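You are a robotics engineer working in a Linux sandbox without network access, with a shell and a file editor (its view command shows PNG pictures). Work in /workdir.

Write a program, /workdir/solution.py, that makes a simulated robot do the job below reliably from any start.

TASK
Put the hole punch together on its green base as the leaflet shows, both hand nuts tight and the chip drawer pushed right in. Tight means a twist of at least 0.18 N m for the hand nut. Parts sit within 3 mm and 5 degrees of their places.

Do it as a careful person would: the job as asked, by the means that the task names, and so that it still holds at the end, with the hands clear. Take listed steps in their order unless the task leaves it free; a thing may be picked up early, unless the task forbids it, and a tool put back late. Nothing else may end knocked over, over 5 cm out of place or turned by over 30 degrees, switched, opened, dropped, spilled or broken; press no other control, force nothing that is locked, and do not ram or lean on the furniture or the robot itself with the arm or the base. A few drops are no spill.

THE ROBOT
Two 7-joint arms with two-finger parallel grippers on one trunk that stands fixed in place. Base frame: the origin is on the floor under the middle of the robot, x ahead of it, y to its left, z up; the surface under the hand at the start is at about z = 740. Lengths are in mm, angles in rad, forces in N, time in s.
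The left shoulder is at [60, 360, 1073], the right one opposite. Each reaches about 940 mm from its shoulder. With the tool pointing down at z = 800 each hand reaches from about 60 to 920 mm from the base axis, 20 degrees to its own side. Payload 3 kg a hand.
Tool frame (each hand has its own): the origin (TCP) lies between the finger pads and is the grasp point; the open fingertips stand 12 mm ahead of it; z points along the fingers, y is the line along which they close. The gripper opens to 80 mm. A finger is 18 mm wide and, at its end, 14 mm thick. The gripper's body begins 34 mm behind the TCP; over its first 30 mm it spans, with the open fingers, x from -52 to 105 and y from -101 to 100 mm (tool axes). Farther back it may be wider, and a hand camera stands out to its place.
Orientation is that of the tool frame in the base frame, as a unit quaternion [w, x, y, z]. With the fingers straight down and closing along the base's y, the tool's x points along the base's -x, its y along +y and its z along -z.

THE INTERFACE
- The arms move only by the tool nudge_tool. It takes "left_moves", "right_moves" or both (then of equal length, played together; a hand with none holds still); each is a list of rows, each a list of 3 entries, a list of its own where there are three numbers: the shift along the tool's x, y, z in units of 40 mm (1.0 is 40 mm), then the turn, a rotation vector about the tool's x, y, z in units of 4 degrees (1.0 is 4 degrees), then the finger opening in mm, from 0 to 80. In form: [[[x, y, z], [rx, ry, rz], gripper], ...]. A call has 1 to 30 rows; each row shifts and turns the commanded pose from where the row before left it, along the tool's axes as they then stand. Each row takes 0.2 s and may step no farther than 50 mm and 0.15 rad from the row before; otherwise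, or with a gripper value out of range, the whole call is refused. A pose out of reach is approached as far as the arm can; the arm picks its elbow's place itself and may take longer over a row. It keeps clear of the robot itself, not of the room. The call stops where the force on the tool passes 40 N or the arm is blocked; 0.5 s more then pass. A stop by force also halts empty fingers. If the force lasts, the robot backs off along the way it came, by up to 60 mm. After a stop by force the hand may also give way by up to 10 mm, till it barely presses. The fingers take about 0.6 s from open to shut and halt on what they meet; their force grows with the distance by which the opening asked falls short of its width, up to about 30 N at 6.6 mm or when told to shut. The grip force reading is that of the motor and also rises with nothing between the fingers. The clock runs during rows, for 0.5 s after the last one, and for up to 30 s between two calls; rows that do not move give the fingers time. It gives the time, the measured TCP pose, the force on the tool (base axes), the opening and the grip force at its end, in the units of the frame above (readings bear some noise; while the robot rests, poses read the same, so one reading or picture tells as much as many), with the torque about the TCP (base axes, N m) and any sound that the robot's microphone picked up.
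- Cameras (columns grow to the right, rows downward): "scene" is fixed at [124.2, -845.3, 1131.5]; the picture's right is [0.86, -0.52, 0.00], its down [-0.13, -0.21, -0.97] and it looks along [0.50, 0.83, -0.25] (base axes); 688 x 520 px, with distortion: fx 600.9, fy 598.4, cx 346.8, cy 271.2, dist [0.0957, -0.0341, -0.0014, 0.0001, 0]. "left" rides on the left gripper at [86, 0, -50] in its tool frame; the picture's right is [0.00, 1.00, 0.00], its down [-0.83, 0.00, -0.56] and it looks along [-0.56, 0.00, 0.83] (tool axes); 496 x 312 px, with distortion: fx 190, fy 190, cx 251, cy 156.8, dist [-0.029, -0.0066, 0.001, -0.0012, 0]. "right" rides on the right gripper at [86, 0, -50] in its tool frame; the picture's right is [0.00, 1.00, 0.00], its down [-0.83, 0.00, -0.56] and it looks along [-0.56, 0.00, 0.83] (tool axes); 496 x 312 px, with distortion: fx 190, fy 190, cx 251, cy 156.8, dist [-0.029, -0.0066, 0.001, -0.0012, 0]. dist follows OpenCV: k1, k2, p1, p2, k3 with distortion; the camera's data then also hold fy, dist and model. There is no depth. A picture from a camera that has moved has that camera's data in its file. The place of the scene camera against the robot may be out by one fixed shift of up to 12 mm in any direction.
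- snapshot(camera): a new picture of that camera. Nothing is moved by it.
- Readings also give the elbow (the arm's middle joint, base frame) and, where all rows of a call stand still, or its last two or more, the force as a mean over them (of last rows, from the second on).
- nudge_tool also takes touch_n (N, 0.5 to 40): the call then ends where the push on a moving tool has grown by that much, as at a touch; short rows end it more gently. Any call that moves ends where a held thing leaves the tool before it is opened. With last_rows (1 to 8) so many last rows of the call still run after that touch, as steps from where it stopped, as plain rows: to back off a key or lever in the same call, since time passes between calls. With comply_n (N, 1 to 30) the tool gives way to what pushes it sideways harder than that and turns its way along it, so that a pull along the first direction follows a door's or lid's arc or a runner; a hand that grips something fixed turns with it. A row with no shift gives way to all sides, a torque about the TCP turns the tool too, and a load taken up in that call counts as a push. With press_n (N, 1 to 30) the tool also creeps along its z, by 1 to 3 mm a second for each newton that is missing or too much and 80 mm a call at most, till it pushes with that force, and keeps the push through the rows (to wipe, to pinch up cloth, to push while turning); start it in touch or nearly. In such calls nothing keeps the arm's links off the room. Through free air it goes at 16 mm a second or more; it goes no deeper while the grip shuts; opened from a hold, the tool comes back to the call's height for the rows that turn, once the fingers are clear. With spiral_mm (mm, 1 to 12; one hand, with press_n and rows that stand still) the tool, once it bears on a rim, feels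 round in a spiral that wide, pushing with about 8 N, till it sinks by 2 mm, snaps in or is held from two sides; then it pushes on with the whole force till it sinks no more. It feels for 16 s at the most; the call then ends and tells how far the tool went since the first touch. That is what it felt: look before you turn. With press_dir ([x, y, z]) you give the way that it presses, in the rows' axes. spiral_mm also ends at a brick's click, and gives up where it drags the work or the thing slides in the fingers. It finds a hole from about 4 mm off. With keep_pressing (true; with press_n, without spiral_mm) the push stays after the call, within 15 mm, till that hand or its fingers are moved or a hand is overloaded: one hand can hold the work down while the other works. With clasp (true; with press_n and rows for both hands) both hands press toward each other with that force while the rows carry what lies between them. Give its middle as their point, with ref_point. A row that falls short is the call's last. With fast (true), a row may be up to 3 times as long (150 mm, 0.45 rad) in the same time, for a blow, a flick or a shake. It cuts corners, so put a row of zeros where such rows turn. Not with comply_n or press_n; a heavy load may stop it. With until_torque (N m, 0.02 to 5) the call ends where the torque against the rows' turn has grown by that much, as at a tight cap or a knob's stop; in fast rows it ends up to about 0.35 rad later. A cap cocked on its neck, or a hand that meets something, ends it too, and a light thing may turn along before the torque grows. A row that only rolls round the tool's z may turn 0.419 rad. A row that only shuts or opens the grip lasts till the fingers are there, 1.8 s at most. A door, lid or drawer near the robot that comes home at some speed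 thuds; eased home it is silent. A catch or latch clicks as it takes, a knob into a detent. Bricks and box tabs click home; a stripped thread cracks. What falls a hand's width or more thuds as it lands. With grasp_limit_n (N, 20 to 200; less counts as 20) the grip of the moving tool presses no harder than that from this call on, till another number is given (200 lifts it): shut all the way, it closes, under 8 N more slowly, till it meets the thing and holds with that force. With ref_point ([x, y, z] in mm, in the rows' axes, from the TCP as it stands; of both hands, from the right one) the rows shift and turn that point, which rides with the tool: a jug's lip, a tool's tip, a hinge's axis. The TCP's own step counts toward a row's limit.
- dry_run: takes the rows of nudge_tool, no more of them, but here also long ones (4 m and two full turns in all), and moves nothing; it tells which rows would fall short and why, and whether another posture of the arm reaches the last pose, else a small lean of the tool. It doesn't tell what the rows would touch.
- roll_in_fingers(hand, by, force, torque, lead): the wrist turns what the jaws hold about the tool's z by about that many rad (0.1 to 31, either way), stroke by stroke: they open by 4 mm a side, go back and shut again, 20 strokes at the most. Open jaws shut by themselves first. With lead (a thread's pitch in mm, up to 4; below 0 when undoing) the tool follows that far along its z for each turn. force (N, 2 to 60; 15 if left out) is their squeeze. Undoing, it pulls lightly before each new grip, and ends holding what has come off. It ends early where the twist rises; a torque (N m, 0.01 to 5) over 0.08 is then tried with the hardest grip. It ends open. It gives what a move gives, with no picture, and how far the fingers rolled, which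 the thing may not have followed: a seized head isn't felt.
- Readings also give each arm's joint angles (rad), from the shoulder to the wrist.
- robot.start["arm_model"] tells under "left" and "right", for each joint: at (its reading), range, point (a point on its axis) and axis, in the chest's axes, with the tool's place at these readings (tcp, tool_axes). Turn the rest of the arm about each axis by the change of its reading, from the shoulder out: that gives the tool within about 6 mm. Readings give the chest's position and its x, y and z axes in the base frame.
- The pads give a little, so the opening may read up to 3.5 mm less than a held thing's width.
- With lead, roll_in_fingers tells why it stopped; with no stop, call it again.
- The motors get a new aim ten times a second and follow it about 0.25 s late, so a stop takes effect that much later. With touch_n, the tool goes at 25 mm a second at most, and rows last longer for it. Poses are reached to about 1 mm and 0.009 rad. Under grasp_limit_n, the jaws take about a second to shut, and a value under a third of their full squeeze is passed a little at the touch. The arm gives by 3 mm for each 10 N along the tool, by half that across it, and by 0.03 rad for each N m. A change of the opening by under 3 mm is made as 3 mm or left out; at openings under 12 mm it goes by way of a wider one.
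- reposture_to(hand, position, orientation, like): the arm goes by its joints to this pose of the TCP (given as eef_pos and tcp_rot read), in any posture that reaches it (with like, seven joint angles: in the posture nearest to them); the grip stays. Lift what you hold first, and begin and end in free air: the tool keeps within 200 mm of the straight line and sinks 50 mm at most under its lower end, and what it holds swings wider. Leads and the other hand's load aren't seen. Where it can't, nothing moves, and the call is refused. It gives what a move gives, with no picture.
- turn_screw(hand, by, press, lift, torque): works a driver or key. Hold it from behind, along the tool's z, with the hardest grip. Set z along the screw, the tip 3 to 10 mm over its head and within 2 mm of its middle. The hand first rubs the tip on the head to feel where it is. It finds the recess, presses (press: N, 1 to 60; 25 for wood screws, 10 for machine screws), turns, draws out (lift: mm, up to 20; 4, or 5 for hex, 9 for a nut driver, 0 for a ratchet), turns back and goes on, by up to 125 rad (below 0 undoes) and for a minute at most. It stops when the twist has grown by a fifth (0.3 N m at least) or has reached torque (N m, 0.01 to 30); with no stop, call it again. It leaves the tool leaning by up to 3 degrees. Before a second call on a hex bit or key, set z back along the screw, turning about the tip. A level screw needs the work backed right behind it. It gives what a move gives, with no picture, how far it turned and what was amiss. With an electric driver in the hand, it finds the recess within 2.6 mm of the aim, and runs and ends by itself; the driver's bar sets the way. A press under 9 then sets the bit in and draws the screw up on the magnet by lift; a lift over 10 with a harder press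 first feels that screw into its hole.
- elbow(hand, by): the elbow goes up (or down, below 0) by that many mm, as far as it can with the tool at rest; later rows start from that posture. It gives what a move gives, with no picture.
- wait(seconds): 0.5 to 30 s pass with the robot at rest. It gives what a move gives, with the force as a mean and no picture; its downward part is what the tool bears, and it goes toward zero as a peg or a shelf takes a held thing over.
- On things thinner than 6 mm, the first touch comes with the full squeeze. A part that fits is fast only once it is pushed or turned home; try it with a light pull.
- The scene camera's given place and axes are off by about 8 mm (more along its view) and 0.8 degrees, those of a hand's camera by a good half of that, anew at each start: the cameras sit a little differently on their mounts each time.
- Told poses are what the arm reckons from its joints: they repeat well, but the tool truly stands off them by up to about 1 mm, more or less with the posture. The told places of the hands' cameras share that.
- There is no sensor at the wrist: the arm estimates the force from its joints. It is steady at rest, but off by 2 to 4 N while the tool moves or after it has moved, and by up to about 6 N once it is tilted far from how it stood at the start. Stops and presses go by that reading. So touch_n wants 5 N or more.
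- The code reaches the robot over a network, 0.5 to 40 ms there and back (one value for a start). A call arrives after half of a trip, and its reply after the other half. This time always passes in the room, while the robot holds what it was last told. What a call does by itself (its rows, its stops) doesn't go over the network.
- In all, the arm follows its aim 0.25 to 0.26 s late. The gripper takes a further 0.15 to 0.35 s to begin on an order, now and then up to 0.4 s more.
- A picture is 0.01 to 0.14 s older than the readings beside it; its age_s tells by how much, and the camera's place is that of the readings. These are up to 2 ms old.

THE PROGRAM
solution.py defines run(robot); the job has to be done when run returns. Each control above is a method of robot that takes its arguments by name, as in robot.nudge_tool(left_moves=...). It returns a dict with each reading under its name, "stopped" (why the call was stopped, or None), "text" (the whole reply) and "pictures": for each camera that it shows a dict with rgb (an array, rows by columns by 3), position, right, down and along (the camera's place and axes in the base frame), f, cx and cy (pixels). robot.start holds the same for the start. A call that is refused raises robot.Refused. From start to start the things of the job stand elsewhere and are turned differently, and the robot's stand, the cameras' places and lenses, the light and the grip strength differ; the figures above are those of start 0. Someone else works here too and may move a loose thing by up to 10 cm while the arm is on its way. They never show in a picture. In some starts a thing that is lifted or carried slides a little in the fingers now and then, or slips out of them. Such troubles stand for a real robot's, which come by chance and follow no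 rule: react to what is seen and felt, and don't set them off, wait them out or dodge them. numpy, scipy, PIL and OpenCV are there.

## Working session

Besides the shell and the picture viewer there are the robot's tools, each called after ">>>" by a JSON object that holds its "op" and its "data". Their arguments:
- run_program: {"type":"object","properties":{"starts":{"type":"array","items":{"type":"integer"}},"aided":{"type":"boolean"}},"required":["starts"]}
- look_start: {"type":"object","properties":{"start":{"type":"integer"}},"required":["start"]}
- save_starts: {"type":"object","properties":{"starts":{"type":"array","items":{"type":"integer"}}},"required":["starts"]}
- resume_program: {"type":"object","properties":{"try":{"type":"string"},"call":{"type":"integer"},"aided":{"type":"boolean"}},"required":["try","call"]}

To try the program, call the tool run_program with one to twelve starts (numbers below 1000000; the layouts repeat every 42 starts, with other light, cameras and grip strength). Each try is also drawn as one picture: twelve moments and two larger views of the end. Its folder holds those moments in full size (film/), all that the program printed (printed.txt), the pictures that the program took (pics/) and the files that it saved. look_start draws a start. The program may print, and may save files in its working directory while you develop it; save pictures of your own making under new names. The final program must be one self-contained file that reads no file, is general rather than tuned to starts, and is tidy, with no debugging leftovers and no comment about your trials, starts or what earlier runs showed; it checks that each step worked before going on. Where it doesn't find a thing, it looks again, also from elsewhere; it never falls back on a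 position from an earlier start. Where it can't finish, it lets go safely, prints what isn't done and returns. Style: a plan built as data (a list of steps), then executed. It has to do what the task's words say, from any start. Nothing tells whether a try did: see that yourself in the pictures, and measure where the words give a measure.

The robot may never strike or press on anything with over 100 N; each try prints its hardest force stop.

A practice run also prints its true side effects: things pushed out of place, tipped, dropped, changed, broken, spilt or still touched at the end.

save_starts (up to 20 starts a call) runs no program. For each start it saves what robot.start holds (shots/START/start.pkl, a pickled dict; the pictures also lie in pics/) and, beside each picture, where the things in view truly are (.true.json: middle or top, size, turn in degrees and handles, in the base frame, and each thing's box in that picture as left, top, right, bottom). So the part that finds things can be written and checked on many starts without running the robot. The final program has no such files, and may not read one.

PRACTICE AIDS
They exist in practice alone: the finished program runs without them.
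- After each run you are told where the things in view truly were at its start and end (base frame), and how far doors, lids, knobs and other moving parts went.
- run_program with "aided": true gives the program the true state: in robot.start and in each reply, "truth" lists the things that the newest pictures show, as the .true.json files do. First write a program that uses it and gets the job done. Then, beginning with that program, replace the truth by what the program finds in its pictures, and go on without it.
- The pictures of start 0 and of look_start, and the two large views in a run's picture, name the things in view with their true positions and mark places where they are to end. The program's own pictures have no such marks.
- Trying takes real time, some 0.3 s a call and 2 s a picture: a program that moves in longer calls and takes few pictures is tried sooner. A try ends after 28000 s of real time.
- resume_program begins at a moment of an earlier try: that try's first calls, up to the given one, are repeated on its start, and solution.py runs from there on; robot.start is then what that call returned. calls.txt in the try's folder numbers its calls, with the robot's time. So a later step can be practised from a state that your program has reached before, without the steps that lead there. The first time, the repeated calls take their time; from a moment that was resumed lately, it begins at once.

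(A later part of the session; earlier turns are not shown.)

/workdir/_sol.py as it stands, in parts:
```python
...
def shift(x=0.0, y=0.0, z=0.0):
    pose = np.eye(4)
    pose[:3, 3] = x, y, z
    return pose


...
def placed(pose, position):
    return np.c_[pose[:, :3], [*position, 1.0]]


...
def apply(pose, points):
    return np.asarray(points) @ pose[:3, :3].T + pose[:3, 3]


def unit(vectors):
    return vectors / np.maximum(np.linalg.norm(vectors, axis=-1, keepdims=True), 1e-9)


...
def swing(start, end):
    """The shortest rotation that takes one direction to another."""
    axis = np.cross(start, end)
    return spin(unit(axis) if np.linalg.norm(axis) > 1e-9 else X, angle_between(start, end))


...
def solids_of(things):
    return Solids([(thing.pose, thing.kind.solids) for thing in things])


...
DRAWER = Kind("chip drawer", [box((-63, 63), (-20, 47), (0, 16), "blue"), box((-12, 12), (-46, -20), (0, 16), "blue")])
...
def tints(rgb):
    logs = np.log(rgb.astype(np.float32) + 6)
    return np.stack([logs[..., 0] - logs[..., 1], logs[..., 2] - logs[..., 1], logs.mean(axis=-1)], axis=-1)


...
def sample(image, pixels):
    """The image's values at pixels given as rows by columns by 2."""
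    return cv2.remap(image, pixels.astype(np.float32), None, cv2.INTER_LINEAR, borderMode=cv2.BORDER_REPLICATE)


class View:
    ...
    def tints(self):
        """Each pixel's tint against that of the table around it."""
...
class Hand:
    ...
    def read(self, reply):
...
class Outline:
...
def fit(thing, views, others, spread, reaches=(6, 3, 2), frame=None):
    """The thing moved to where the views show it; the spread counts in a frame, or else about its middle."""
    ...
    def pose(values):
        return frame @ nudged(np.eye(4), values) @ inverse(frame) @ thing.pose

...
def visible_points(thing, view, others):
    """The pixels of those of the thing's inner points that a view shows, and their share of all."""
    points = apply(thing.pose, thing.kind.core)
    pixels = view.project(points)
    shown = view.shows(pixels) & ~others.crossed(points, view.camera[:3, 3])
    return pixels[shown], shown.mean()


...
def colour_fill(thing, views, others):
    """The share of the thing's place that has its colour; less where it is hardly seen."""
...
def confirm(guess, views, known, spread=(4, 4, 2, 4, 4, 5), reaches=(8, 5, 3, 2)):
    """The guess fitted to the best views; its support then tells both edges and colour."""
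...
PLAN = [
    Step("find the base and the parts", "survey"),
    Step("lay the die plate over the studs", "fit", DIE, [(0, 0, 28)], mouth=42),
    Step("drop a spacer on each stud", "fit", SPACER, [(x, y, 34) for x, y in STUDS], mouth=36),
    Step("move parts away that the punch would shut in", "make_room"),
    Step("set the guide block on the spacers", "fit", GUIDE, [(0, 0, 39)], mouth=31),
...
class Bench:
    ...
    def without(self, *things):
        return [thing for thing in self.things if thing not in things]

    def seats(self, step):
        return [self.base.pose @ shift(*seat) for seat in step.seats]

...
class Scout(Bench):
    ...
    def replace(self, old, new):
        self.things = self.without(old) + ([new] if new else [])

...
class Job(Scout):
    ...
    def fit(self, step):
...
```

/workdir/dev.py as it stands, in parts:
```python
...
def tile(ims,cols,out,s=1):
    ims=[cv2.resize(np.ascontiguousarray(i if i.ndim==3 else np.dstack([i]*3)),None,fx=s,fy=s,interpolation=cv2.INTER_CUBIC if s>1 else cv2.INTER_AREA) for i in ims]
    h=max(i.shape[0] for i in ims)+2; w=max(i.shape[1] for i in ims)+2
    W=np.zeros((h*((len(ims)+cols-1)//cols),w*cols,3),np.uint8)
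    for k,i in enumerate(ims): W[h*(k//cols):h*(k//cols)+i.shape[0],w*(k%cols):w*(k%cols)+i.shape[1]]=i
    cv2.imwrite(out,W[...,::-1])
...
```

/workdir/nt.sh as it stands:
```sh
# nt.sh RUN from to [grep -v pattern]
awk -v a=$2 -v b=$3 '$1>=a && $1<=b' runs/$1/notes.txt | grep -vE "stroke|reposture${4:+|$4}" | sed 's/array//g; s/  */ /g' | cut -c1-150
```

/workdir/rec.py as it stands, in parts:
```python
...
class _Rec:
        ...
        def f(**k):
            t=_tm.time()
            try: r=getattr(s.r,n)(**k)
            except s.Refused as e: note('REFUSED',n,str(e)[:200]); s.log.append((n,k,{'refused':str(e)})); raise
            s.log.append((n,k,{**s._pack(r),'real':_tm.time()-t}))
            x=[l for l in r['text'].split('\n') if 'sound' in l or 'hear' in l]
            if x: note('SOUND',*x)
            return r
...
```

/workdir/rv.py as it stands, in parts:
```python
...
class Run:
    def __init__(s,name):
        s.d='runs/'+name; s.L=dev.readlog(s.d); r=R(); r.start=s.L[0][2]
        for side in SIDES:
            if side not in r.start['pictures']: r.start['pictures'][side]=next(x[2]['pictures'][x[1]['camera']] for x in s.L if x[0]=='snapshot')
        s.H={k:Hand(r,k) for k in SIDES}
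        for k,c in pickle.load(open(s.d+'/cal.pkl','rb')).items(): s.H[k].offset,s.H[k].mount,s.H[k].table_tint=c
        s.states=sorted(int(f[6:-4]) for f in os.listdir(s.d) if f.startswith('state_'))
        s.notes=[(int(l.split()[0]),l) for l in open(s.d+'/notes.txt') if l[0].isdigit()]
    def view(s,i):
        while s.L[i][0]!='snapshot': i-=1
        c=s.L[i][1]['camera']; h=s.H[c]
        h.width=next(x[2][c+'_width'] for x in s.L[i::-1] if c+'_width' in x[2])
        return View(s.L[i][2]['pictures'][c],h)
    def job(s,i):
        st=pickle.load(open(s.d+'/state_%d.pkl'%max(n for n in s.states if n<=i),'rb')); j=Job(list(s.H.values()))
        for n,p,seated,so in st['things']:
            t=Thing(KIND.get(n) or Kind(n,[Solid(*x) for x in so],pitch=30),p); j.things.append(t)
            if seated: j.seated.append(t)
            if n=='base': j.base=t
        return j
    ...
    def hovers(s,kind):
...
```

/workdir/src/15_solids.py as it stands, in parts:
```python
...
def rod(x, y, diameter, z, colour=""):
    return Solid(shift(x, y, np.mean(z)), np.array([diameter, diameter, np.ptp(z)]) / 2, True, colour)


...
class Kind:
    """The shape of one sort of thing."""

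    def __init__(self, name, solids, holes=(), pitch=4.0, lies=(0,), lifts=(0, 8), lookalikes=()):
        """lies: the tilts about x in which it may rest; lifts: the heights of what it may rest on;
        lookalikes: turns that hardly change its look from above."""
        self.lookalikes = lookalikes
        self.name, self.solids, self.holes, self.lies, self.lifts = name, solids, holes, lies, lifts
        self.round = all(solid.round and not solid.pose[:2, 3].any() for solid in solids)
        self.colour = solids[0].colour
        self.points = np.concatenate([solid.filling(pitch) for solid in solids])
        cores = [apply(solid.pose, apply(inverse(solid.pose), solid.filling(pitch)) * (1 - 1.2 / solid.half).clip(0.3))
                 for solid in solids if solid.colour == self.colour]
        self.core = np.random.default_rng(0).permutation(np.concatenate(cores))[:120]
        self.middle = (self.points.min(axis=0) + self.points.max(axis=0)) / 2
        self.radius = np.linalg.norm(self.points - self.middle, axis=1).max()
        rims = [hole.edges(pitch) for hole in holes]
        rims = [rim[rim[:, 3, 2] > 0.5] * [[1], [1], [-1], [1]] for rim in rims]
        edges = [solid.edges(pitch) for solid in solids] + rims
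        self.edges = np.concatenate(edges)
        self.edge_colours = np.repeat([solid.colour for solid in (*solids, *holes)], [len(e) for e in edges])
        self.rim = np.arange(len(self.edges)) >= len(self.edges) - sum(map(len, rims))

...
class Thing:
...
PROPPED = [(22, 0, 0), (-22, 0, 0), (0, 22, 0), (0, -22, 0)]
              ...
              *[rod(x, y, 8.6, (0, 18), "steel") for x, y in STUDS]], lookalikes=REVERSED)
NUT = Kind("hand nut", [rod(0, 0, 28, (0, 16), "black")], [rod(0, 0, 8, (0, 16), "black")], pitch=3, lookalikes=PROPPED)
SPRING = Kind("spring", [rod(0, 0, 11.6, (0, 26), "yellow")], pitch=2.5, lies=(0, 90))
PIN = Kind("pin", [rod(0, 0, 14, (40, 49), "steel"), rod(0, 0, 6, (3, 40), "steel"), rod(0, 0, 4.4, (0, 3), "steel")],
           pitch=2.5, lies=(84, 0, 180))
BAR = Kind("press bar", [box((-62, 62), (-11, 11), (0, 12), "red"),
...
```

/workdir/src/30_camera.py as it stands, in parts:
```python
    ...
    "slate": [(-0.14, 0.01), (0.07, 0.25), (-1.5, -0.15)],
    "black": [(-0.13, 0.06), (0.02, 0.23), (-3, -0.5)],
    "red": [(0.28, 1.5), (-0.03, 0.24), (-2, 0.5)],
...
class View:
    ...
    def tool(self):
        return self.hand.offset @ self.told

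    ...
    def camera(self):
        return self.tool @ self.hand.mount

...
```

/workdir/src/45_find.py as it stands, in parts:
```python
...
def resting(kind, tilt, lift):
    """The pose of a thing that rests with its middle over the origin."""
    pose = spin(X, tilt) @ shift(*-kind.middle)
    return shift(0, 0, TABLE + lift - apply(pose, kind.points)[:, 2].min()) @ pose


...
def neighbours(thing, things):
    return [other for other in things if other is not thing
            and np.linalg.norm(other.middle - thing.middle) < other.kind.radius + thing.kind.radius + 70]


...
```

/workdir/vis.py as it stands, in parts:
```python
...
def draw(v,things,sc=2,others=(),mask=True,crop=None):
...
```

```bash
cd /workdir && cat > t4.py <<'E'
from rv import *
ims=[]
for name in ('028_start22','028_start14','028_start11','028_start5','028_start1','028_start17'):
    r=Run(name)
    for kind in ('hand nut','pin','guide block','die plate','press bar','chip drawer'):
        for m,t,o in r.hovers(kind)[:3]:
            v=r.view(m); f=confirm(t,[v],o,(2,2,.7,2,2,4)); px,sh=visible_points(t,v,solids_of(o))
            if not len(px): print(name,m,kind,'unseen'); continue
            T=sample(v.tints(),px[None])[0]
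            if f.support<.25: print(name[4:],m,kind,'%.2f fill %.2f'%(f.support,colour_fill(f,[v],o)),'share %.1f'%sh,np.percentile(T,[15,50,85],axis=0).T.round(2).tolist()); ims.append(draw(v,[f],1,o,False))
dev.tile(ims[:9],3,'v/a.png',.9)
E
export OMP_NUM_THREADS=1 OPENBLAS_NUM_THREADS=1; python t4.py
```

```text
start14 140 hand nut 0.18 fill 0.85 share 1.0 [[-0.05, -0.03, 0.01], [0.06, 0.1, 0.11], [-1.17, -0.72, -0.66]]
start14 109 pin 0.22 fill 0.67 share 0.9 [[-0.06, -0.03, -0.01], [0.02, 0.09, 0.12], [-0.24, -0.13, -0.01]]
start14 405 pin 0.16 fill 0.77 share 1.0 [[-0.07, -0.03, 0.03], [0.03, 0.09, 0.14], [-0.25, -0.07, 0.19]]
start11 103 pin 0.16 fill 0.70 share 1.0 [[-0.04, -0.03, -0.02], [0.05, 0.07, 0.1], [-0.39, -0.14, -0.04]]
start5 173 hand nut 0.04 fill 0.43 share 1.0 [[-0.05, -0.03, -0.02], [0.04, 0.09, 0.11], [-1.26, -0.61, -0.33]]
start5 183 hand nut 0.06 fill 0.51 share 1.0 [[-0.05, -0.03, -0.01], [0.05, 0.09, 0.11], [-1.31, -0.62, -0.39]]
start1 175 hand nut 0.00 fill 0.00 share 1.0 [[-0.01, 0.0, 0.01], [-0.01, -0.0, 0.01], [-0.01, 0.01, 0.04]]
start1 199 hand nut 0.10 fill 0.82 share 1.0 [[-0.05, -0.03, -0.01], [0.04, 0.09, 0.14], [-1.02, -0.87, -0.69]]
start17 83 pin 0.23 fill 0.78 share 1.0 [[-0.08, -0.06, -0.03], [0.09, 0.12, 0.15], [-0.28, -0.02, 0.15]]
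start17 95 pin 0.18 fill 0.65 share 1.0 [[-0.04, -0.03, -0.02], [0.02, 0.07, 0.1], [-0.27, -0.19, -0.05]]
```

View /workdir/v/a.png

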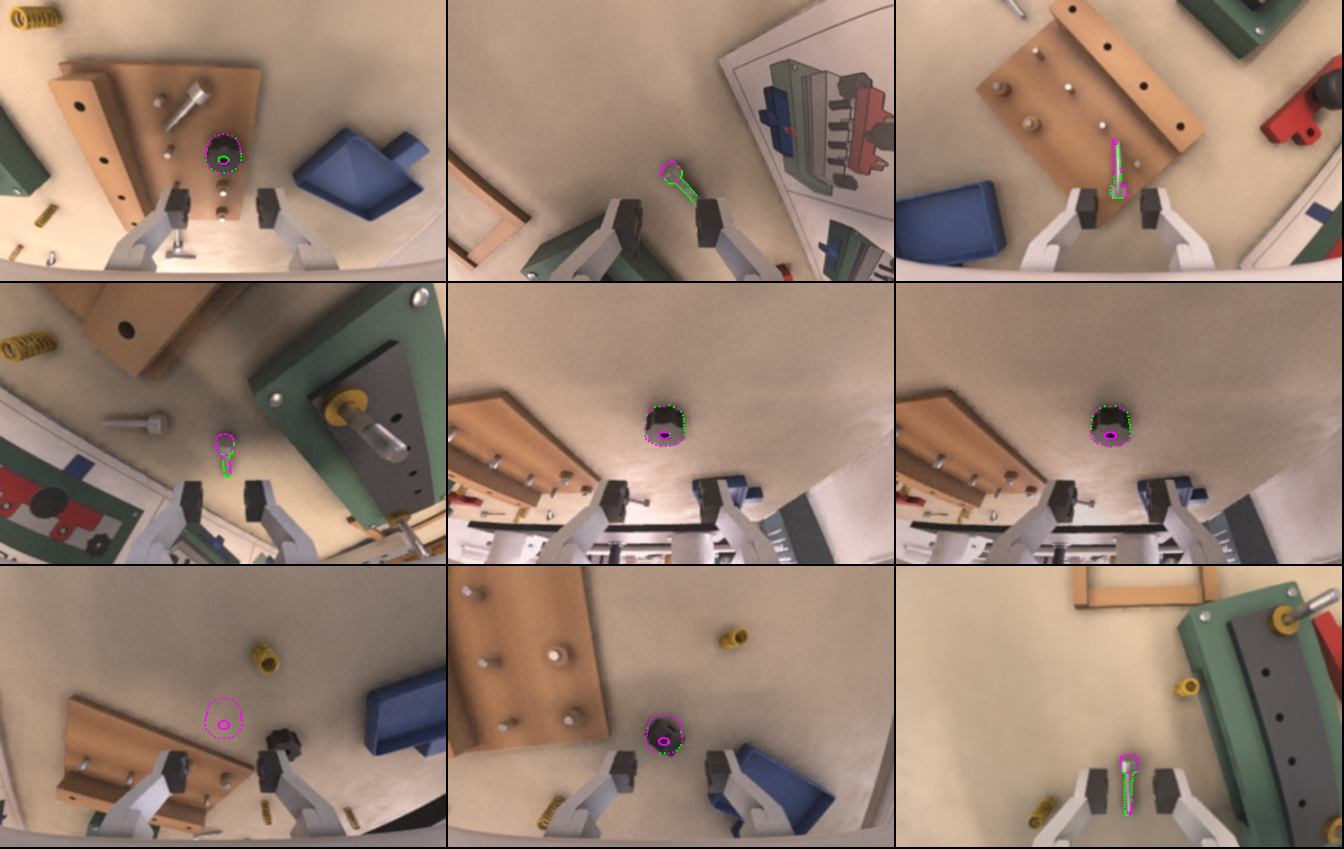

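```bash
cd /workdir && python - <<'E'
import re
p='src/15_solids.py'; s=open(p).read()
s=s.replace('''    def __init__(self, name, solids, holes=(), pitch=4.0, lies=(0,), lifts=(0, 8), lookalikes=()):
        """lies: the tilts about x in which it may rest; lifts: the heights of what it may rest on;
        lookalikes: turns that hardly change its look from above."""
        self.lookalikes = lookalikes
''','''    def __init__(self, name, solids, holes=(), pitch=4.0, lies=(0,), lifts=(0, 8), lookalikes=(), fringe=0.0):
        """lies: the tilts about x in which it may rest; lifts: the heights of what it may rest on;
        lookalikes: turns that hardly change its look from above; fringe: how much larger it is than it looks."""
        self.lookalikes, self.fringe = lookalikes, fringe
''')
s=s.replace('''[rod(0, 0, 8, (0, 16), "black")], pitch=3, lookalikes=PROPPED)''','''[rod(0, 0, 8, (0, 16), "black")],
           pitch=3, lies=(0, 90), lookalikes=PROPPED)''')
s=s.replace('''[rod(0, 0, 11.6, (0, 26), "yellow")], pitch=2.5, lies=(0, 90))''','''[rod(0, 0, 11.3, (0.6, 25.4), "yellow")], pitch=2.5, lies=(0, 90), fringe=0.5)''')
s=s.replace('''PIN = Kind("pin", [rod(0, 0, 14, (40, 49), "steel"), rod(0, 0, 6, (3, 40), "steel"), rod(0, 0, 4.4, (0, 3), "steel")],
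           pitch=2.5, lies=(84, 0, 180))''','''PIN = Kind("pin", [rod(0, 0, 13.5, (40.4, 48.7), "steel"), rod(0, 0, 5.7, (1.6, 40.4), "steel"),
                   rod(0, 0, 4.4, (0.6, 1.6), "steel")], pitch=2.5, lies=(84, 0, 180), fringe=0.2)''')
open(p,'w').write(s)
p='src/45_find.py'; s=open(p).read()
s=s.replace("TABLE + lift - apply(pose, kind.points)[:, 2].min())","TABLE + lift + kind.fringe - apply(pose, kind.points)[:, 2].min())")
open(p,'w').write(s)
p='src/30_camera.py'; s=open(p).read()
s=s.replace("(0.02, 0.23), (-3, -0.5)]","(0.02, 0.23), (-3, -0.25)]")
open(p,'w').write(s)
E
cat >> rv.py <<'E'
    def held(s,kind):
        """(call, estimated middle, truth) at each line-up's end"""
        out=[]; cur=None
        for (n,l),(m,k) in zip(s.notes,s.notes[1:]):
            if 'MOVE' in l: cur=l
            if 'TRUE' in l and 'insert' in k and 'MOVE '+kind in cur:
                a,b=re.findall(r'\[(.*?)\]',l)[:2]; out.append((n,np.array(b.split(),float),np.array(a.split(','),float),float(l.split()[-1])))
        return out
E
cat > t5.py <<'E'
from rv import *
print(apply(resting(PIN,84,0),[PIN.middle,[0,0,44.5],[0,0,0]]),apply(resting(SPRING,0,0),SPRING.middle))
ims=[]
for name in ('028_start22','028_start14','028_start11'):
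    r=Run(name)
    for n,est,tr,tilt in r.held('pin'):
        v=r.view(n); j=r.job(n); t=Thing(PIN,shift(*est)@shift(*-PIN.middle)); o=neighbours(t,j.things); o=[x for x in o if x in j.seated or x is j.base]
        grip=v.tool@shift(z=6); sight=placed(swing(Z,t.middle-v.camera[:3,3]),grip[:3,3])
        a=fit(t,[v],o,(1.2,1.2,.2,.3,.3,1.5),(6,3,2),sight); b=fit(t,[v],o,(2,.5,2,1,5,1),(12,8,5,3,2),grip)
        off=np.round(j.base.pose[:3,3]/10)*10-j.base.pose[:3,3]; tr=tr-off
        w=unit((t.middle-v.camera[:3,3])*[1,1,0]); F=np.array([w,np.cross(Z,w),Z])
        print(name,n,'tilt',tilt,'est',F@(est-tr),'tight %.2f'%a.support,F@(a.middle-tr),'free %.2f'%b.support,F@(b.middle-tr),'%.0f'%b.tilt)
        ims.append(draw(v,[a],2,o,False,300))
dev.tile(ims[:12],4,'v/a.png')
E
export OMP_NUM_THREADS=1 OPENBLAS_NUM_THREADS=1; python t5.py
```

```text
[[  0.     0.   745.3 ]
 [  0.   -19.74 747.37]
 [  0.    24.51 742.72]] [  0.    0.  752.9]
028_start22 461 tilt 1.0 est [-0.51  0.3  -0.4 ] tight 0.17 [-0.51  0.3  -0.37] free 0.19 [-0.61  0.3  -0.24] 2
028_start22 480 tilt 0.0 est [-0.28 -0.59 -0.2 ] tight 0.19 [-0.33 -0.55 -0.04] free 0.19 [-1.04 -0.57 -0.09] 2
028_start22 496 tilt 1.0 est [-0.19 -1.07 -1.  ] tight 0.20 [-0.19 -1.01 -0.67] free 0.26 [-2.39 -1.   -3.65] 3
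028_start22 519 tilt 1.0 est [-1.23 -0.33 -1.  ] tight 0.17 [-1.25 -0.33 -0.8 ] free 0.23 [-2.01 -0.26 -5.37] 1
028_start14 413 tilt 1.0 est [ 0.1   0.08 -0.7 ] tight 0.14 [ 0.08  0.26 -0.3 ] free 0.14 [-0.54  0.24 -0.4 ] 2
028_start14 430 tilt 0.0 est [-1.82  0.37 -0.5 ] tight 0.15 [-1.83  0.47 -0.65] free 0.15 [-2.14  0.46 -0.7 ] 0
028_start14 448 tilt 1.0 est [-1.55  0.4   1.  ] tight 0.20 [-1.56  0.59  0.69] free 0.19 [-0.23  0.47  0.04] 1
028_start14 473 tilt 23.0 est [  2.22  -0.12 -15.1 ] tight 0.31 [  2.39  -0.31 -12.84] free 0.33 [ -0.23  -0.27 -11.94] 1
```

View /workdir/v/a.png

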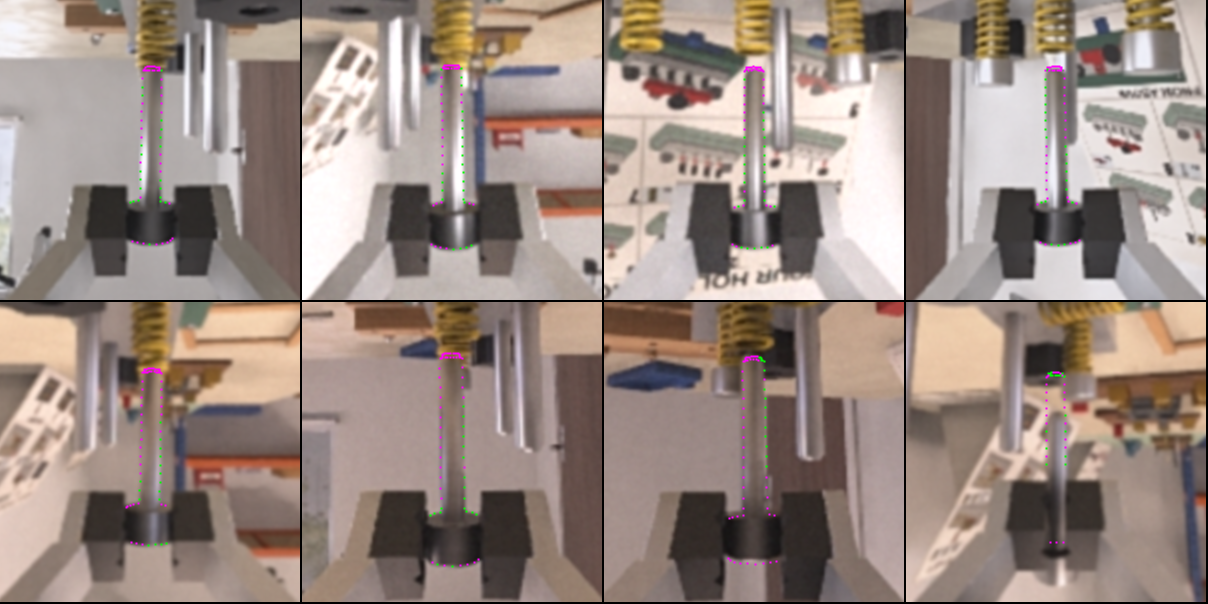

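```bash
cd /workdir && sh nt.sh 028_start22 520 600 | cut -c1-200; cat det.py; cat > t6.py <<'E'
from rv import *
r=Run('028_start22'); n=max(i for i,x in enumerate(r.L) if x[0]=='snapshot'); v=r.view(n); j=r.job(n)
d=[t for t in j.things if t.kind is DRAWER][0]; t=Thing(DRAWER,j.seats(PLAN[-1])[0]); o=j.without(d)
f=fit(t,[v],o,(1,1,.5,.3,.3,1)); print(f.support,f.middle-t.middle,colour_fill(f,[v],o))
dev.tile([draw(v,[f],2,o,False)],1,'v/a.png')
E
python t6.py
```

```text
520 insert 0 28.3 of 27.0 [ 0.5 -1.1 -28.3] [ 0.3 3.2 -1.2] 
523 refit pin 0.30 [569.7 84.1 803.7] [ 0.5 -0.3 0.2] tilt 1
523 TRUE [570.0, 84.0, 804.0] est [569.2 84.4 803.5] yaw 61.0 tilt 0
523 STEP slip the press bar over the posts
523 MOVE press bar fit left [670.2 60. 758.9] -> [569.2 100.4 828. ] w 35 47.0 cost 0 0 0
525 refit press bar 0.29 [670.3 59.8 759. ] [ 0. -0.2 0. ] tilt 0
527 at grip [-0.1 -0.2 0. ] None
528 width 35.1 [-0.3 2.5 -1.2]
531 in hand 0.44 [ 0.2 -0. 0.8] [ 0. 0.4 -0. ]
531 correction 0.37 [ 0.3 -0.6 -0.3]
531 off [ 0.3 -1.3 0.3] 0.8
533 in hand 0.46 [ 0.2 -0. 0.7] [ 0. 0.5 -0. ]
533 correction 0.34 [ 0.1 -0.7 -0.1]
533 off [-0.7 0.2 -0.5] 0.1
533 TRUE [577.0, 99.0, 872.0] est [576.6 99.5 872.4] yaw -90.0 tilt 1
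534 insert 0 26.2 of 25.0 [ -0.7 -1.1 -26.2] [-0.2 1.6 -1.4] 
537 refit press bar 0.33 [575.9 99.2 846.4] [-0.1 -1.2 -0.6] tilt 1
537 TRUE [577.0, 99.0, 847.0] est [576. 100.4 847. ] yaw -90.0 tilt 0
537 STEP start the chip drawer in its slot
537 MOVE chip drawer fit right [ 609.7 -267.5 748. ] -> [527.2 100.3 741. ] w 24 36.0 cost 0 4 0
543 refit chip drawer 0.34 [ 609.5 -268.6 748. ] [-0.2 -1.1 -0. ] tilt 0
545 at grip [-0.2 0.8 -0.2] None
546 width 23.6 [-1.5 0.2 0.2]
549 in hand 0.62 [0.1 0.4 0.2] [ 0.1 -0.3 -0.1]
549 correction 0.74 [ 0.8 -0.1 -0.3]
549 off [ 2.2 -0.1 0.1] 0.5
551 in hand 0.61 [0.1 0.2 0.1] [ 0. -0.3 -0. ]
551 correction 0.72 [ 0.8 -0.1 -0.3]
551 off [ 0. -0.3 -0.5] 0.4
551 TRUE [484.0, 100.0, 749.0] est [484.4 100.5 749.2] yaw -90.0 tilt 0
552 insert 0 44.6 of 44.0 [44.6 -0.3 0.5] [-2.2 -0.3 0.5] 
555 refit chip drawer 0.37 [527. 100.2 750.2] [-0.8 -0.1 1.2] tilt 3
555 TRUE [527.0, 100.0, 750.0] est [527.7 100.3 749. ] yaw -90.0 tilt 2
555 STEP push the chip drawer right in
555 push 0.042836368520571884
558 pushed [ -0.3 -58.1 13.6] [-12.7 1.3 -0.5] None
561 refit chip drawer 0.01 [559.2 100.2 748. ] [ 1.5 -0.2 -2. ] tilt 0
561 TRUE [558.0, 100.0, 750.0] est [557.7 100.4 750. ] yaw -90.0 tilt 0
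562 travel True None [ 377.1 478.2 1079. ] [ 380. 480. 1080.]
562 END real 1432 s, in calls 1330 s
from vis import *
globals().update({k:v for k,v in S.__dict__.items() if k[0]!='_'})
def err(f,T):
    c=[t for t in T if t.kind is f.kind]; t=min(c,key=lambda t:np.linalg.norm(t.middle-f.middle))
    d=np.linalg.norm(t.middle-f.middle); a=angle_between(t.pose[:3,2],f.pose[:3,2])
    if f.kind in(SPRING,NUT,SPACER,PIN): a=min(a,180-a)
    if t.tilt<60: a=abs(min(angle_between(Z,f.pose[:3,2]),180)-t.tilt)
    if not f.kind.round: m=2 if f.kind is REST else 1; a=max(a,abs(wrapped(m*(bearing(t.pose[:3,0])-bearing(f.pose[:3,0]))))/m)
    return d,a
def one(s):
    H,V,L,b=calibrated(s); T=true_things(s); known=[b]; c=b.pose[:3,3]; area=Area(c-[330,570,0],c+[300,560,0]); out=[]; t0=time.time()
    for k,n in ((BOARD,1),(DIE,1),(GUIDE,1),(REST,1),(BAR,1),(DRAWER,1),(NUT,2),(SPACER,2),(SPRING,4),(PIN,4)):
        if k is NUT: known+=find_clutter(V,area,known)
        F=search(k,V,area,known,n); known+=F
        out.append((k.name,n,[(f.support,*err(f,T),f.pose) for f in F]))
    pickle.dump([(t.kind.name,t.pose,t.kind.solids if t.kind.name in('leaflet','clutter') else None) for t in known],open(f'scenes/{s}.pkl','wb'))
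    return s,out,time.time()-t0
if __name__=='__main__':
    from multiprocessing import Pool
    cv2.setNumThreads(1)
    ss=[int(a) for a in sys.argv[1:]] or range(42)
    R=Pool(2).map(one,ss,1); pickle.dump(R,open('det.pkl','wb')); print('time',np.mean([r[2] for r in R]))
    for i in range(10):
        good=[];bad=[];msg=[]
        for s,out,_ in R:
            name,n,F=out[i]
            for j,f in enumerate(F):
                ok=f[1]<4.5 and f[2]<(30 if i==9 else 10)
                (good if ok else bad).append(f[:3])
                if j<n and not ok: msg.append('%d(%.2f %.0fmm %.0fdeg)'%(s,*f[:3]))
            if len(F)<n: msg.append('%d:only %d'%(s,len(F)))
        g=np.array(good+[(1,0,0)]); print(name,'good',len(g),'sup',np.percentile(g[:,0],[0,5,50]),'err',g[:,1:].mean(0),'false',np.sort([b[0] for b in bad if b[1]>10])[::-1][:4],*msg[:14])
0.5520791026673952 [-0.55 -0.27 -0.29] 0.10741316130331018
```

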